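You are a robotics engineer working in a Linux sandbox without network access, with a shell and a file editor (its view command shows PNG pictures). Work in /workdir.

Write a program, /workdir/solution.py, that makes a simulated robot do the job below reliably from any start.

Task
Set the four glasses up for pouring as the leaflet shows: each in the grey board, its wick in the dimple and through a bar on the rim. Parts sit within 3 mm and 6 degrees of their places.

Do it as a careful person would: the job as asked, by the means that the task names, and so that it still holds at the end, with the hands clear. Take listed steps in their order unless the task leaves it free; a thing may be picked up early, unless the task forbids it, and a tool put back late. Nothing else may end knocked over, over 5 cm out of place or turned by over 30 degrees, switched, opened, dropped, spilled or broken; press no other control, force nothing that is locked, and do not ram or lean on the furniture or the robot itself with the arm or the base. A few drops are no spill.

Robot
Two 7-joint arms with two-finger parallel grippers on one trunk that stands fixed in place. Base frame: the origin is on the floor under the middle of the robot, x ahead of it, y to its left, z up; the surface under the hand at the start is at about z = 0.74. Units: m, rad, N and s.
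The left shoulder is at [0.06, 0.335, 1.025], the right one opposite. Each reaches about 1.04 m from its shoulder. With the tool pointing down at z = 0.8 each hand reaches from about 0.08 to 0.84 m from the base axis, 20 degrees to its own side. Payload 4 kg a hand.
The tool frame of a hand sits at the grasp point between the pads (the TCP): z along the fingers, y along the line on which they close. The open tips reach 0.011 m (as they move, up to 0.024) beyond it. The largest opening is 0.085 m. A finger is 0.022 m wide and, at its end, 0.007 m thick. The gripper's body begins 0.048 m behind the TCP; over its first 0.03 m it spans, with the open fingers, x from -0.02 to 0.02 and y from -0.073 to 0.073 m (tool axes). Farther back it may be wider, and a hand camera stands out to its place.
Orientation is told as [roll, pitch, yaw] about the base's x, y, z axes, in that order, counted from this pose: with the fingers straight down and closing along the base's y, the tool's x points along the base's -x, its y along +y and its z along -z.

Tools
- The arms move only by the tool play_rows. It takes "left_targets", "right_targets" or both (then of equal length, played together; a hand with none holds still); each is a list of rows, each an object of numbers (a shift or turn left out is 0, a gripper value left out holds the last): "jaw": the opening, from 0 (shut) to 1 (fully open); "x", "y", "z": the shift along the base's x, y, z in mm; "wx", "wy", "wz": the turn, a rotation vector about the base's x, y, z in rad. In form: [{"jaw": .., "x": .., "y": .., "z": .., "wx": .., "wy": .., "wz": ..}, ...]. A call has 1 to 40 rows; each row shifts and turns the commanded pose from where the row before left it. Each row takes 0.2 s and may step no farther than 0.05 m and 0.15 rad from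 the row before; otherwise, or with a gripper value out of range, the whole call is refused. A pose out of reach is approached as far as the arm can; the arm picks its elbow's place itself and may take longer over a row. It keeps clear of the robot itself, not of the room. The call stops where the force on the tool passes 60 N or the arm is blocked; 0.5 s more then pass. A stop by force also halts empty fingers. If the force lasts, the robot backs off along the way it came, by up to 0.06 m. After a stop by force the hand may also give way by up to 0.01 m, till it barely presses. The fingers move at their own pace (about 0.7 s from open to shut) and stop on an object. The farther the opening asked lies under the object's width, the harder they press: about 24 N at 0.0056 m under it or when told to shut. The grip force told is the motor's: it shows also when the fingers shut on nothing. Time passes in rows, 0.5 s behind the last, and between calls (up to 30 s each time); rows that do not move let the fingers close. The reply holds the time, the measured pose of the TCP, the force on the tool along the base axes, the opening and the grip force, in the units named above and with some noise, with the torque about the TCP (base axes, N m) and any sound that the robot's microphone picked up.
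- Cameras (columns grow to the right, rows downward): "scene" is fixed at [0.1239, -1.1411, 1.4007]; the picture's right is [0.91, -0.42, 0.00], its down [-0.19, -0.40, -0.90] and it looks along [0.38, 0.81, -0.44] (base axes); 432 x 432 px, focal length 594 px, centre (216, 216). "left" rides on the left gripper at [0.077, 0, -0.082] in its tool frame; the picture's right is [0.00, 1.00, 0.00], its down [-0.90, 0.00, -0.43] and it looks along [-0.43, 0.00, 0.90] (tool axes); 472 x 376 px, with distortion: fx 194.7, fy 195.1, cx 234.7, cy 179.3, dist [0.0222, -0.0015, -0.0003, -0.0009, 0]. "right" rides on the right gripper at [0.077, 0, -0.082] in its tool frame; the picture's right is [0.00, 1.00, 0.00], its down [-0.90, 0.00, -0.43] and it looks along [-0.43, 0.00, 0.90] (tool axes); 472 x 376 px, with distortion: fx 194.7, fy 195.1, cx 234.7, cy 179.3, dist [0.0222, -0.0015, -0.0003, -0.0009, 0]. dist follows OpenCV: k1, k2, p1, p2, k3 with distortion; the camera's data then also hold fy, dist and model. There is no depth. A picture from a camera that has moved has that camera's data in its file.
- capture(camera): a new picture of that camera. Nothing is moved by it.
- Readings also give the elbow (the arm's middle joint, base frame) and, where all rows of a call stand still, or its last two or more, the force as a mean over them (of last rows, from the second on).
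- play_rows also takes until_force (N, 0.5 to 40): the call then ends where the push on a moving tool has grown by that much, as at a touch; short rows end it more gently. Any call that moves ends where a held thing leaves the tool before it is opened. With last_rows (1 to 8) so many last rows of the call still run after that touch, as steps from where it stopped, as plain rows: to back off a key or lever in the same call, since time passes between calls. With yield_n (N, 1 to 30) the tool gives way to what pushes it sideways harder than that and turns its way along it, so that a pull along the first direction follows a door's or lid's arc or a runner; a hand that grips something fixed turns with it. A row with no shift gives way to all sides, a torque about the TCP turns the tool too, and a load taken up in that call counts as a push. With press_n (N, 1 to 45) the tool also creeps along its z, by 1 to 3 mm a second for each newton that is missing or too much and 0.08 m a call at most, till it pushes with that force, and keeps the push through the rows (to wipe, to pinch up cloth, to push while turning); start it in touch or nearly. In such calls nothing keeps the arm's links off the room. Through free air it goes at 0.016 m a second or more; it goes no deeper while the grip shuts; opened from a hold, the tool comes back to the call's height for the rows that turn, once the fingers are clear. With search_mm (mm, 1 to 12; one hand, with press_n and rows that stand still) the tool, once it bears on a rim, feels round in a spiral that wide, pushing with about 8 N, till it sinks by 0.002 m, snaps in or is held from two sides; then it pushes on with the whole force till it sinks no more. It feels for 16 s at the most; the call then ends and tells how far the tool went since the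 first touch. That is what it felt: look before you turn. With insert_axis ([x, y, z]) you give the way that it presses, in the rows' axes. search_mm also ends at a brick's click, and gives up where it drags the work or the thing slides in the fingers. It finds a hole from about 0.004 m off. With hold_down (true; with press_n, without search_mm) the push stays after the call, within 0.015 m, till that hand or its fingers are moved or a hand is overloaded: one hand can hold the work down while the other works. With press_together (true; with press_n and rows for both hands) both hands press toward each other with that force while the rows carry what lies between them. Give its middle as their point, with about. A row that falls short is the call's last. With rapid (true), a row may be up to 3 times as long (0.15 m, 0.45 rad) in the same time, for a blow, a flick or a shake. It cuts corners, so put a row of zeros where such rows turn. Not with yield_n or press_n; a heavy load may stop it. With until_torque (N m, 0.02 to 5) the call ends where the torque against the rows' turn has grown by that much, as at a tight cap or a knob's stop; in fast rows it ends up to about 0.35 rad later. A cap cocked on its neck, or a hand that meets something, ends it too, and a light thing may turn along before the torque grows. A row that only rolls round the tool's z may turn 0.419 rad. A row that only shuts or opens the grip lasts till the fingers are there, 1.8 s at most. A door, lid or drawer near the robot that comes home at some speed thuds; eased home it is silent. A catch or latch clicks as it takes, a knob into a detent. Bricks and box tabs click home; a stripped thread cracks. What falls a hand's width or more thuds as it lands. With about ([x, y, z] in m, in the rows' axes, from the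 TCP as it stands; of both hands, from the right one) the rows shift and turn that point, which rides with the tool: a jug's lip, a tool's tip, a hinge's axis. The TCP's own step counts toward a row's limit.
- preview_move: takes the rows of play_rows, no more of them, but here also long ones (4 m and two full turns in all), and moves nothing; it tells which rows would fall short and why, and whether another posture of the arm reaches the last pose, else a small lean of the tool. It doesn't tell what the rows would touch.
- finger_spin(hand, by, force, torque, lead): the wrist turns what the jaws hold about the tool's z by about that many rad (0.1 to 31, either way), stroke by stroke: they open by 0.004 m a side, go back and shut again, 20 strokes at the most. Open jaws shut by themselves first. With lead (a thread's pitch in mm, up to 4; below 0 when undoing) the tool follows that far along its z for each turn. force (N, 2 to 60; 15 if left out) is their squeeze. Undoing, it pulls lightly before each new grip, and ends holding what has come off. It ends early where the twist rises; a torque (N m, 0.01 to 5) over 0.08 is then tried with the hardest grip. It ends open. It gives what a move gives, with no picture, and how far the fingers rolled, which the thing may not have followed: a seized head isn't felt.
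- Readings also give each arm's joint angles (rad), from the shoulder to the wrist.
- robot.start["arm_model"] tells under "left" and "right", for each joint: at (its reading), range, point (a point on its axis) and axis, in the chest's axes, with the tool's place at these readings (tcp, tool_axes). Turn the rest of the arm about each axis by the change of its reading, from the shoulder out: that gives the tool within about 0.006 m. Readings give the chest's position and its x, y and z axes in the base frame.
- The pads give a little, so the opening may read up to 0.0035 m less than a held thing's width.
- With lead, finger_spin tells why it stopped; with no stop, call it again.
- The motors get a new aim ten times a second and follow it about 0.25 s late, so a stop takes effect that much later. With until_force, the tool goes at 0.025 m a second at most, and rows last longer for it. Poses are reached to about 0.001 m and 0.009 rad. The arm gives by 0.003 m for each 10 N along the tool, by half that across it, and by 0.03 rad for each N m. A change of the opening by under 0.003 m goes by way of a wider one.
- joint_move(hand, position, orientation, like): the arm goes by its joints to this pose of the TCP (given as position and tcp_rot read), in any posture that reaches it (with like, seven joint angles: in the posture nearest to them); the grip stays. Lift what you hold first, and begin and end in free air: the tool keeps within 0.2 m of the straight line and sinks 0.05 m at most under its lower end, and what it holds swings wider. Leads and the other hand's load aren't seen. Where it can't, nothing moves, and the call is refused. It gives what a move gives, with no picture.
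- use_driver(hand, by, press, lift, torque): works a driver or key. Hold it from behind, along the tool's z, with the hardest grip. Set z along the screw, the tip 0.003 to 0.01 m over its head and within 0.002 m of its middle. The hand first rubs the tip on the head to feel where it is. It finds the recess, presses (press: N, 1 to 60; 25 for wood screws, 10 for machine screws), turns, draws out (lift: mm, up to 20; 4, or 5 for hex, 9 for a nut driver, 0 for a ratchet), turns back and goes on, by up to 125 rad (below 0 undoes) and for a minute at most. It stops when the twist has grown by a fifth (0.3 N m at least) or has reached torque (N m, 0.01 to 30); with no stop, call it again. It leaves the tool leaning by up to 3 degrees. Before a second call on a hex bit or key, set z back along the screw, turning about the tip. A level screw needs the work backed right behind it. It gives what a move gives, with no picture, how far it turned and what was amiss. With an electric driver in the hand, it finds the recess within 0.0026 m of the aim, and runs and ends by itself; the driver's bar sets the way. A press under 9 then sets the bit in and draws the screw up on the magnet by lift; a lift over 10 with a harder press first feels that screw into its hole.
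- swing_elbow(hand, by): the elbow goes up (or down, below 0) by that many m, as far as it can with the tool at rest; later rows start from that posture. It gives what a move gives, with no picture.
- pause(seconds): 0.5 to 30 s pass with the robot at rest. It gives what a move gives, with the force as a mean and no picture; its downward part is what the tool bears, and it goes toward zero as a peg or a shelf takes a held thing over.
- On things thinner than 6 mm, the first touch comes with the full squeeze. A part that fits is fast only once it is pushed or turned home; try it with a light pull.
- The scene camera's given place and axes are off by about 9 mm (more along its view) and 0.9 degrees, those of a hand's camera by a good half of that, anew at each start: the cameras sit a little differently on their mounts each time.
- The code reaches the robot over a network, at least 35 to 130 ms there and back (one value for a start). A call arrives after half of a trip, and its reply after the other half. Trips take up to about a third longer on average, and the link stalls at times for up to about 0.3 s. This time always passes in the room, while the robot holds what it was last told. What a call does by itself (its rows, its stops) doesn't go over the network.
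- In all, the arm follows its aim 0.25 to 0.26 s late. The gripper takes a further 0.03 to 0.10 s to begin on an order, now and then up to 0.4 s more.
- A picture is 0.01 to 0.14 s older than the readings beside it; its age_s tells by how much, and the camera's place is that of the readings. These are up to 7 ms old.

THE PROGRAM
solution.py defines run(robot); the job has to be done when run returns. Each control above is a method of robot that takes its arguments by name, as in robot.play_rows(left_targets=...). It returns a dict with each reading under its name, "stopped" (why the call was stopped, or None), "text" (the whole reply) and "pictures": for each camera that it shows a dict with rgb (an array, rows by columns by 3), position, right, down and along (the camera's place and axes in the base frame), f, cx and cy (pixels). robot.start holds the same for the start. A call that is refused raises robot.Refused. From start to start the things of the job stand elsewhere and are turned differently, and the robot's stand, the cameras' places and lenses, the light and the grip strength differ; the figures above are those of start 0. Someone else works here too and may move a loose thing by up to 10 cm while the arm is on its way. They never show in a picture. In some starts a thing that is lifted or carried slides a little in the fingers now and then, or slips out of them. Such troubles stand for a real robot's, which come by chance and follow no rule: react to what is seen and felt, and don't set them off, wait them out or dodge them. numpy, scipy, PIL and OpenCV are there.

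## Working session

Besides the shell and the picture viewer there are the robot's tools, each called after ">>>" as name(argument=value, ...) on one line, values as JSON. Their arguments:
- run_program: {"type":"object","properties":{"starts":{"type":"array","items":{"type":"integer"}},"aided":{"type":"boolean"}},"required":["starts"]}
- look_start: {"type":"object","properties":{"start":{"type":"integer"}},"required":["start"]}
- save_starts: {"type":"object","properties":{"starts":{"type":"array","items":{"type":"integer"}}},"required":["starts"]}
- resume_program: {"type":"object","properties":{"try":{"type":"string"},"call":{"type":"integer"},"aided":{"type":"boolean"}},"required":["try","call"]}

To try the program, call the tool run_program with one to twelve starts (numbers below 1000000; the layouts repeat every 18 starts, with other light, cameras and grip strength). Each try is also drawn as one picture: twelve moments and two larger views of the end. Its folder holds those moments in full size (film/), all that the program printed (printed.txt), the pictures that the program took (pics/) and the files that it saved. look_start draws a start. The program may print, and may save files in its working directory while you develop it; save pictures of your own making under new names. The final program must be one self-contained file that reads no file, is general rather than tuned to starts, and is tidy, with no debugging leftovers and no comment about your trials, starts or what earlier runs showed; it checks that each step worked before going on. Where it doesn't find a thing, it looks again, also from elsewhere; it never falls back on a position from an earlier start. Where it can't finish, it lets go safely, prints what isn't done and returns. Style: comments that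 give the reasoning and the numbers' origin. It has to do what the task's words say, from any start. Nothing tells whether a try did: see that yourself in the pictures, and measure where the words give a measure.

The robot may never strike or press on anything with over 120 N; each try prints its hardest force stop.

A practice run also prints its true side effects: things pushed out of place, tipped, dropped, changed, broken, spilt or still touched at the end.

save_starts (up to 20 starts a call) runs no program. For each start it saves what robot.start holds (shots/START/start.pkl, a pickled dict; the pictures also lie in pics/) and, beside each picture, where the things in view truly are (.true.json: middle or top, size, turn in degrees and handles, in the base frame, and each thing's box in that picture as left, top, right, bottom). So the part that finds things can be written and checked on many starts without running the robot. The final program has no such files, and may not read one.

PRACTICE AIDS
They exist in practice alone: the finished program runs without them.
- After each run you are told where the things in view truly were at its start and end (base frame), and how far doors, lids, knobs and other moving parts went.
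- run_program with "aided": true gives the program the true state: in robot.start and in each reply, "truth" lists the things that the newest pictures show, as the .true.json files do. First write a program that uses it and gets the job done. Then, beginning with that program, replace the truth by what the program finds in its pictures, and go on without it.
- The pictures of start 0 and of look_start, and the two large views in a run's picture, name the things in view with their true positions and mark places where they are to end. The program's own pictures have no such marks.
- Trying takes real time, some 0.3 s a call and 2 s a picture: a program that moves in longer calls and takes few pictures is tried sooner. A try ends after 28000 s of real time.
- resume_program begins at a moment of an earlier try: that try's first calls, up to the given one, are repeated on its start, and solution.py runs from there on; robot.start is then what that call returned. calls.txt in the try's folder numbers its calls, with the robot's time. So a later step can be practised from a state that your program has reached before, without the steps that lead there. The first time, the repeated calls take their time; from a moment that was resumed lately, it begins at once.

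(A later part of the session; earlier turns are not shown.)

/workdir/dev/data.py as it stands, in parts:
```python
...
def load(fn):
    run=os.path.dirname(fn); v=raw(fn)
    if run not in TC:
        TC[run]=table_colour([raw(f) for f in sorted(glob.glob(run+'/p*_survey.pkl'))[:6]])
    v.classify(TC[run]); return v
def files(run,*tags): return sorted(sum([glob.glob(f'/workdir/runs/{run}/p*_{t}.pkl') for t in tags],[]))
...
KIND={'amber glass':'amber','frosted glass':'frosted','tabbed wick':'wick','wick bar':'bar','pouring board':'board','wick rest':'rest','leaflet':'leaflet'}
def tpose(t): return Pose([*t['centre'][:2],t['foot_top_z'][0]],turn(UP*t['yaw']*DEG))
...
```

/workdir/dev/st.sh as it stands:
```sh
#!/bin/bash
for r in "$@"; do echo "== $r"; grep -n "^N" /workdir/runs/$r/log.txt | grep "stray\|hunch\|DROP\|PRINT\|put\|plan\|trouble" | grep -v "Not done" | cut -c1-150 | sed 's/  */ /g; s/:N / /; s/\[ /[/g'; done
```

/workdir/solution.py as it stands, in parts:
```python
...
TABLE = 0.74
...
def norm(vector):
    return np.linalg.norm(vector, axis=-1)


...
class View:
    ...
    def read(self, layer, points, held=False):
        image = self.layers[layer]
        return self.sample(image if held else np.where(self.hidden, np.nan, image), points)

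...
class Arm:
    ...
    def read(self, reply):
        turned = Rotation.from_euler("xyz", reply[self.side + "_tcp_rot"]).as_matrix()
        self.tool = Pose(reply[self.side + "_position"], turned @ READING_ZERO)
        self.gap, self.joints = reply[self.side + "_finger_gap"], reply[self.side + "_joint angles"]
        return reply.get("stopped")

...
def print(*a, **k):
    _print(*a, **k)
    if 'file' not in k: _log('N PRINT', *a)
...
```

>>> run_program(starts=[40,58,53], aided=true)

```text
start 40: the program ran to its end; ended at 812 s after 516 calls; force stops 0; side effects: none; picture: runs/030_start40/film.png
truly, at the start (base frame, m): amber glass middle [0.501, -0.011, 0.769], turned 166.0 degrees; tabbed wick middle [0.5, -0.086, 0.795], turned -87.0 degrees; wick bar middle [0.439, -0.15, 0.747], turned -78.0 degrees; frosted glass middle [0.637, 0.049, 0.769], turned -3.0 degrees; tabbed wick middle [0.501, -0.128, 0.795], turned -87.0 degrees; wick bar middle [0.734, -0.508, 0.747], turned -23.0 degrees; frosted glass middle [0.453, 0.123, 0.769], turned -136.0 degrees; tabbed wick middle [0.503, -0.17, 0.795], turned -87.0 degrees; wick bar middle [0.603, -0.402, 0.747], turned -21.0 degrees; amber glass middle [0.832, 0.046, 0.769], turned 137.0 degrees; tabbed wick middle [0.505, -0.212, 0.795], turned -87.0 degrees; wick bar middle [0.687, -0.415, 0.747], turned 77.0 degrees; wick rest middle [0.502, -0.149, 0.746], turned -87.0 degrees; pouring board middle [0.63, -0.17, 0.752], turned -90.0 degrees; gift tray middle [0.602, 0.375, 0.755], turned -90.0 degrees; leaflet middle [0.848, -0.223, 0.873], turned -95.0 degrees
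truly, at the end (base frame, m): amber glass middle [0.63, -0.05, 0.781], turned -164.0 degrees; tabbed wick middle [0.63, -0.05, 0.803], turned -42.0 degrees; wick bar middle [0.631, -0.05, 0.811], turned 0.0 degrees; frosted glass middle [0.629, -0.13, 0.781], turned 71.0 degrees; tabbed wick middle [0.63, -0.13, 0.803], turned -41.0 degrees; wick bar middle [0.63, -0.29, 0.811], turned 0.0 degrees; frosted glass middle [0.63, -0.211, 0.781], turned -90.0 degrees; tabbed wick middle [0.63, -0.212, 0.803], turned -42.0 degrees; wick bar middle [0.63, -0.13, 0.811], turned 0.0 degrees; amber glass middle [0.63, -0.29, 0.781], turned -119.0 degrees; tabbed wick middle [0.63, -0.29, 0.803], turned -86.0 degrees; wick bar middle [0.63, -0.212, 0.811], turned 180.0 degrees; wick rest middle [0.502, -0.149, 0.746], turned -87.0 degrees; pouring board middle [0.63, -0.17, 0.752], turned -90.0 degrees; gift tray middle [0.602, 0.375, 0.755], turned -90.0 degrees; leaflet middle [0.848, -0.223, 0.873], turned -95.0 degrees
All four glasses are set up.

start 58: the program ran to its end; ended at 768 s after 459 calls; force stops 0; side effects: none; picture: runs/030_start58/film.png
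truly, at the start (base frame, m): amber glass middle [0.501, -0.011, 0.769], turned 166.0 degrees; tabbed wick middle [0.499, -0.086, 0.795], turned -87.0 degrees; wick bar middle [0.439, -0.15, 0.747], turned -78.0 degrees; frosted glass middle [0.637, 0.049, 0.769], turned -3.0 degrees; tabbed wick middle [0.501, -0.128, 0.795], turned -87.0 degrees; wick bar middle [0.734, -0.508, 0.747], turned -23.0 degrees; frosted glass middle [0.454, 0.123, 0.769], turned -136.0 degrees; tabbed wick middle [0.503, -0.17, 0.795], turned -87.0 degrees; wick bar middle [0.603, -0.402, 0.747], turned -21.0 degrees; amber glass middle [0.832, 0.045, 0.769], turned 137.0 degrees; tabbed wick middle [0.505, -0.212, 0.795], turned -87.0 degrees; wick bar middle [0.687, -0.416, 0.747], turned 77.0 degrees; wick rest middle [0.502, -0.149, 0.746], turned -87.0 degrees; pouring board middle [0.63, -0.17, 0.752], turned -90.0 degrees; gift tray middle [0.602, 0.375, 0.755], turned -90.0 degrees; leaflet middle [0.848, -0.223, 0.873], turned -95.0 degrees
truly, at the end (base frame, m): amber glass middle [0.631, -0.05, 0.781], turned -164.0 degrees; tabbed wick middle [0.631, -0.051, 0.803], turned -42.0 degrees; wick bar middle [0.631, -0.05, 0.811], turned 0.0 degrees; frosted glass middle [0.631, -0.13, 0.781], turned 71.0 degrees; tabbed wick middle [0.631, -0.13, 0.803], turned -42.0 degrees; wick bar middle [0.63, -0.291, 0.811], turned 0.0 degrees; frosted glass middle [0.63, -0.21, 0.781], turned -91.0 degrees; tabbed wick middle [0.631, -0.291, 0.804], turned -86.0 degrees; wick bar middle [0.63, -0.13, 0.811], turned 0.0 degrees; amber glass middle [0.631, -0.29, 0.781], turned -117.0 degrees; tabbed wick middle [0.63, -0.211, 0.803], turned -132.0 degrees; wick bar middle [0.63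, -0.21, 0.811], turned -180.0 degrees; wick rest middle [0.502, -0.15, 0.746], turned -87.0 degrees; pouring board middle [0.63, -0.17, 0.752], turned -90.0 degrees; gift tray middle [0.602, 0.375, 0.755], turned -90.0 degrees; leaflet middle [0.848, -0.223, 0.873], turned -95.0 degrees
All four glasses are set up.

start 53: the program ran to its end; ended at 854 s after 520 calls; force stops 0; side effects: none; picture: runs/030_start53/film.png
truly, at the start (base frame, m): amber glass middle [0.498, 0.053, 0.769], turned 132.0 degrees; tabbed wick middle [0.554, -0.184, 0.795], turned -98.0 degrees; wick bar middle [0.659, -0.521, 0.747], turned -120.0 degrees; frosted glass middle [0.535, -0.07, 0.769], turned -109.0 degrees; tabbed wick middle [0.548, -0.225, 0.795], turned -98.0 degrees; wick bar middle [0.548, -0.522, 0.747], turned -11.0 degrees; frosted glass middle [0.595, 0.034, 0.769], turned 129.0 degrees; tabbed wick middle [0.542, -0.267, 0.795], turned -98.0 degrees; wick bar middle [0.517, -0.416, 0.747], turned 150.0 degrees; amber glass middle [0.741, 0.033, 0.769], turned 76.0 degrees; tabbed wick middle [0.536, -0.308, 0.795], turned -98.0 degrees; wick bar middle [0.777, -0.21, 0.747], turned -118.0 degrees; wick rest middle [0.545, -0.246, 0.746], turned -98.0 degrees; pouring board middle [0.68, -0.22, 0.752], turned -90.0 degrees; gift tray middle [0.652, 0.325, 0.755], turned -90.0 degrees
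truly, at the end (base frame, m): amber glass middle [0.68, -0.34, 0.781], turned 176.0 degrees; tabbed wick middle [0.681, -0.1, 0.803], turned -160.0 degrees; wick bar middle [0.679, -0.261, 0.811], turned 180.0 degrees; frosted glass middle [0.68, -0.18, 0.781], turned -65.0 degrees; tabbed wick middle [0.681, -0.18, 0.804], turned -160.0 degrees; wick bar middle [0.68, -0.18, 0.811], turned 0.0 degrees; frosted glass middle [0.68, -0.261, 0.781], turned 174.0 degrees; tabbed wick middle [0.681, -0.34, 0.803], turned -101.0 degrees; wick bar middle [0.68, -0.1, 0.811], turned -180.0 degrees; amber glass middle [0.681, -0.1, 0.781], turned 77.0 degrees; tabbed wick middle [0.68, -0.261, 0.803], turned -141.0 degrees; wick bar middle [0.68, -0.34, 0.811], turned 180.0 degrees; wick rest middle [0.545, -0.246, 0.746], turned -98.0 degrees; pouring board middle [0.68, -0.22, 0.752], turned -90.0 degrees
Setback: the bar is not where it was
All four glasses are set up.
```

```bash
cd /workdir; dev/st.sh 030_start40 030_start58 030_start53 | cut -c1-130; grep -n "LEFT" runs/030_start58/log.txt | sed -E 's/ +/ /g' | cut -c1-170 | head -40
```

```text
== 030_start40
46 plan amber [502.6 -10.6 740. ] [-30. 15. -0.] 0.05
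85 plan frosted [636.3 48.6 740. ] [-30. 15. -0.] 0.05
121 plan frosted [453.4 123.7 740. ] [0. 15. -0.] 0.05
163 plan amber [832.7 44.6 740. ] [-60. 30. 0.] 0.05
173 put amber [684. 72. 740.] tilt 0 [-0. 30. 0.]
181 plan amber [684. 72. 740.] [0. 15. -0.] 0.05
212 plan wick [500.7 -86. 748. ] [-45. 15. -0.] 0.003
248 plan wick [502.6 -127.7 748. ] [-45. 15. -0.] 0.003
286 plan wick [504.5 -169.5 748. ] [-45. 15. -0.] 0.003
325 plan wick [506.5 -211.7 748. ] [0. 15. -0.] 0.003
357 plan bar [439.5 -149.5 740. ] [12.9 15. -0. ] 0.068
401 plan bar [603.4 -401.1 740. ] [-21. 15. -0.] 0.018
457 plan bar [686.9 -414.7 740. ] [-13.3 15. -0. ] 0.068
503 plan bar [734.7 -507. 740. ] [-23. 15. -0.] 0.018
573 PRINT All four glasses are set up.
== 030_start58
46 plan amber [502.2 -11.2 740. ] [-30. 15. -0.] 0.05
80 plan frosted [636.2 47.9 740. ] [-30. 15. -0.] 0.05
116 plan frosted [452.7 122.6 740. ] [0. 15. -0.] 0.05
154 plan amber [832.2 44.3 740. ] [-60. 30. 0.] 0.05
163 put amber [684. 72. 740.] tilt 0 [-0. 30. 0.]
171 plan amber [684. 72. 740.] [0. 15. -0.] 0.05
202 plan wick [500.2 -86.6 748. ] [-45. 15. -0.] 0.003
236 plan wick [502.3 -128.6 748. ] [-45. 15. -0.] 0.003
274 plan wick [506.1 -212.2 748. ] [45. 15. -0.] 0.003
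306 plan wick [504.1 -169.7 748. ] [0. 15. -0.] 0.003
341 plan bar [439. -150.1 740. ] [12.9 15. -0. ] 0.068
374 plan bar [602.5 -401.7 740. ] [-21. 15. -0.] 0.018
410 plan bar [686.2 -415.6 740. ] [-13.1 15. -0. ] 0.068
445 plan bar [733.7 -507.6 740. ] [-22.8 15. -0. ] 0.018
515 PRINT All four glasses are set up.
== 030_start53
44 plan amber [739.8 32.5 740. ] [0. 15. -0.] 0.05
80 plan frosted [534.8 -70.1 740. ] [0. 15. -0.] 0.05
116 plan frosted [594.6 33.9 740. ] [0. 15. -0.] 0.05
146 plan amber [498.6 51.8 740. ] [0. 15. -0.] 0.05
183 plan wick [554. -183.1 748. ] [60. 15. -0.] 0.003
226 plan wick [547.8 -225. 748. ] [60. 15. -0.] 0.003
266 plan wick [535.5 -308.3 748. ] [45. 15. -0.] 0.003
303 plan wick [541.9 -267. 748. ] [0. 15. -0.] 0.003
344 plan bar [516.9 -415.7 740. ] [-29.6 15. -0. ] 0.018
381 plan bar [548.1 -521.7 740. ] [-10. 15. -0.] 0.018
417 plan bar [658.5 -520.2 740. ] [60.2 15. -0. ] 0.018
452 plan bar [777.1 -210.1 740. ] [61.3 15. -0. ] 0.018
460 PRINT Setback: the bar is not where it was
511 plan bar [772. -144.2 740. ] [-22.7 15. -0. ] 0.068
580 PRINT All four glasses are set up.
1: #1 LEFT play_ t=2.9 [ 329.8 449.8 1050.4] gap=85.1 F=[-0.5, 0.5, -0.3] J=[-1.7 0.4 -1.7 1.8 0.4 1.4 3.1] 
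152: #137 LEFT play_ t=229.2 [ 374.8 378.5 1042.8] gap=85.1 F=[0.4, 0.4, 0.3] J=[-0.9 1. -2.1 1.8 0.9 2.1 3.1] 
153: #138 LEFT joint t=239.9 [ 460.3 250.2 1029.7] gap=85.1 F=[-0.2, 0.5, 0.3] J=[-0. 0. -0.3 2. 0.2 0.7 -0.4] 
155: #139 LEFT play_ t=247.6 [831.7 48.5 840.8] gap=70.7 F=[-0.3, 0.5, 0.1] J=[ 0.1 1.3 -0.7 0.5 0.3 1.1 0.8] 
156: #140 LEFT play_ t=248.4 [829.5 47.6 840.7] gap=70.7 F=[0.2, 0.1, 0.5] J=[ 0.1 1.3 -0.7 0.5 0.3 1.1 0.8] 
157: #141 LEFT play_ t=251.3 [830.6 48.3 784.5] gap=70.7 F=[0.5, 0.0, 0.0] J=[ 0.1 1.4 -0.7 0.5 0.3 1. 0.8] 
158: #142 LEFT play_ t=252.5 [830.5 47. 781.5] gap=70.7 F=[-0.1, -0.3, 0.8] J=[ 0.1 1.4 -0.7 0.5 0.3 1. 0.8] 
159: #143 LEFT play_ t=253.7 [830.6 47.1 782. ] gap=70.7 F=[-0.4, -0.3, 0.2] J=[ 0.1 1.4 -0.7 0.5 0.3 1. 0.8] 
160: #144 LEFT play_ t=254.9 [829.8 47.5 782.1] gap=70.7 F=[-0.2, 0.4, 0.0] J=[ 0.1 1.4 -0.7 0.5 0.3 1. 0.8] 
161: #145 LEFT play_ t=256.6 [829.7 47.7 782. ] gap=49.5 F=[-0.6, -0.7, 0.3] J=[ 0.1 1.4 -0.7 0.5 0.3 1. 0.8] 
162: #146 LEFT play_ t=258.0 [829.6 47.8 806.9] gap=49.5 F=[0.4, 0.6, -0.6] J=[ 0.1 1.3 -0.7 0.5 0.3 1. 0.8] 
164: #147 LEFT play_ t=261.4 [680.3 72.6 812.9] gap=49.5 F=[0.1, -0.7, -0.3] J=[ 0.7 0.8 0.3 1.5 0.2 0.3 -0.7] 
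165: #148 LEFT play_ t=265.5 [680. 72.5 782.6] gap=49.5 F=[0.1, 0.0, 0.2] J=[ 0.7 0.9 0.3 1.6 0.2 0.3 -0.7] stopped in row 17 (left hand): the force on the tool changed
166: #149 LEFT play_ t=266.5 [680. 72.5 782.6] gap=57.9 F=[0.4, -0.1, 0.0] J=[ 0.7 0.9 0.3 1.6 0.2 0.3 -0.7] 
167: #150 LEFT play_ t=267.6 [679.2 73.4 836.6] gap=57.9 F=[0.6, -0.4, -0.3] J=[ 0.7 0.8 0.3 1.5 0.2 0.4 -0.7] 
168: #151 LEFT play_ t=272.0 [ 459.9 248.8 1030.5] gap=57.9 F=[-0.3, 0.3, -0.1] J=[ 0.5 -0. 0.2 2. 0.2 0.7 -0.4] 
169: #152 LEFT play_ t=274.2 [ 329.8 448.7 1050.2] gap=57.9 F=[0.0, -0.3, -0.2] J=[ 0.4 -0.5 0.7 2.2 0.2 0.9 0.2] 
```

```bash
cd /workdir; export OMP_NUM_THREADS=1; cat > dev/tq.py <<'E'
import re,glob,collections,numpy as np
D=collections.defaultdict(list)
for f in glob.glob('/workdir/runs/02[4-9]*/log.txt')+glob.glob('/workdir/runs/03*/log.txt'):
    for l in open(f):
        m=re.match(r'N (\w+) (\w+) \[.*q=([-\d.]+)(?: err \[([^]]*)\])?',l)
        if m and m[4]:
            e=np.linalg.norm(np.array(m[4].split(),float)); D[m[1],m[2],e<5].append(float(m[3]))
for k in sorted(D): print(k,len(D[k]),np.round(np.percentile(D[k],[0,5,50,95,100]),2))
E
python3 dev/tq.py
cat > dev/tcol.py <<'E'
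exec(open('/workdir/dev/data.py').read())
import collections
D=collections.defaultdict(list)
for run in ['030_start40','030_start58','030_start53','029_start33','029_start35','028_start19','028_start20','025_start1','025_start2']:
    for f in files(run,'survey')[:6]:
        v=load(f)
        for t in v.truth:
            k=KIND.get(t['name'])
            if k not in('amber','frosted','bar','board','wick'): continue
            P=tpose(t); p=P(np.array(dict(amber=[0,0,.03],frosted=[0,0,.03],bar=[.02,0,.015],board=[0,.03,.025],wick=[0,0,.06])[k]))[None]
            if norm((v.camera.p-p[0])[:2])>.2: continue
            D[k].append([v.read(l,p)[0] for l in('light','red','blue','b','yellow','warm','thin')])
        D['table'].append([v.read(l,np.array([[v.camera.p[0]+.03,v.camera.p[1],TABLE]]))[0] for l in('light','red','blue','b','yellow','warm','thin')])
print('light red blue b yellow warm thin')
for k in D: print(k,len(D[k]),np.nanmedian(D[k],0))
E
python3 dev/tcol.py; awk 'length>120{print FILENAME": "FNR}' src/*.py; python3 -m pyflakes solution.py 2>&1 | head
```

```text
('check_board', 'board', np.True_) 16 [0.41 0.42 0.45 0.57 0.59]
('find_fixtures', 'rest', np.False_) 4 [0.35 0.39 0.64 0.68 0.68]
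('find_fixtures', 'rest', np.True_) 73 [0.59 0.61 0.67 0.69 0.69]
('find_upright', 'amber', np.True_) 41 [0.39 0.46 0.53 0.68 0.69]
('find_upright', 'bar', np.False_) 6 [0.51 0.51 0.52 0.57 0.58]
('find_upright', 'bar', np.True_) 269 [0.63 0.66 0.69 0.71 0.72]
('find_upright', 'frosted', np.False_) 267 [0.03 0.07 0.13 0.21 0.28]
('find_upright', 'frosted', np.True_) 29 [0.43 0.45 0.52 0.58 0.6 ]
('find_upright', 'wick', np.False_) 164 [-0.06 -0.05  0.    0.08  0.6 ]
('find_upright', 'wick', np.True_) 269 [0.34 0.42 0.57 0.66 0.68]
('look_at_load', 'amber', np.True_) 48 [0.59 0.64 0.7  0.75 0.76]
('look_at_load', 'bar', np.True_) 41 [0.36 0.44 0.51 0.65 0.66]
('look_at_load', 'frosted', np.True_) 48 [0.68 0.7  0.74 0.77 0.84]
('look_at_load', 'wick', np.False_) 1 [0.36 0.36 0.36 0.36 0.36]
('look_at_load', 'wick', np.True_) 45 [0.28 0.3  0.35 0.4  0.42]
('measure_board', 'board', np.False_) 1 [0.4 0.4 0.4 0.4 0.4]
('measure_board', 'board', np.True_) 113 [0.37 0.42 0.52 0.57 0.59]
('measure_glass', 'amber', np.True_) 42 [0.58 0.61 0.74 0.78 0.83]
('measure_glass', 'frosted', np.True_) 45 [0.48 0.61 0.72 0.81 0.84]
('read_slot', 'amber', np.False_) 18 [-0.04 -0.04 -0.02  0.    0.03]
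('read_slot', 'amber', np.True_) 197 [0.25 0.29 0.44 0.55 0.58]
('read_slot', 'bar', np.False_) 125 [0.01 0.01 0.03 0.06 0.1 ]
('read_slot', 'bar', np.True_) 104 [0.6  0.63 0.66 0.69 0.7 ]
('read_slot', 'frosted', np.False_) 5 [-0.03 -0.03 -0.01  0.01  0.01]
('read_slot', 'frosted', np.True_) 214 [0.26 0.28 0.47 0.5  0.53]
('read_slot', 'wick', np.False_) 182 [0.06 0.09 0.14 0.18 0.22]
('read_slot', 'wick', np.True_) 229 [0.56 0.61 0.7  0.78 0.78]
('refind', 'amber', np.False_) 1 [0.05 0.05 0.05 0.05 0.05]
('refind', 'amber', np.True_) 50 [0.57 0.6  0.72 0.76 0.76]
('refind', 'bar', np.False_) 4 [0.05 0.1  0.4  0.42 0.42]
('refind', 'bar', np.True_) 128 [0.32 0.49 0.63 0.7  0.71]
('refind', 'frosted', np.False_) 1 [0.12 0.12 0.12 0.12 0.12]
('refind', 'frosted', np.True_) 48 [0.58 0.64 0.68 0.75 0.81]
('refind', 'wick', np.False_) 28 [0.11 0.45 0.68 0.76 0.78]
('refind', 'wick', np.True_) 161 [0.5  0.57 0.68 0.79 0.79]
('stray', 'bar', np.False_) 3 [0.41 0.41 0.41 0.42 0.42]
('stray', 'bar', np.True_) 7 [0.43 0.44 0.59 0.65 0.67]
('stray', 'wick', np.False_) 9 [0.46 0.46 0.48 0.65 0.65]
('stray', 'wick', np.True_) 27 [0.56 0.67 0.75 0.78 0.78]
light red blue b yellow warm thin
bar 59 [ 0.31  0.   -0.16  1.15  0.43  0.64  0.36]
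table 54 [ 0.01 -0.01  0.01  1.    0.2   0.37  0.05]
amber 31 [-0.74  0.33 -0.42  0.29  0.22  0.45  0.42]
wick 58 [ 0.18 -0.02 -0.08  1.14  0.31  0.48  0.48]
board 16 [-0.16 -0.26  0.2   1.04  0.02 -0.    0.04]
frosted 31 [ 0.32 -0.14  0.14  1.59  0.11  0.19  0.24]
src/a_base.py: 133
src/c_fit.py: 42
src/c_fit.py: 54
src/d_map.py: 41
src/f_bench.py: 103
src/f_bench.py: 105
src/f_bench.py: 117
src/h_hand.py: 87
python3.13: No module named pyflakes
```

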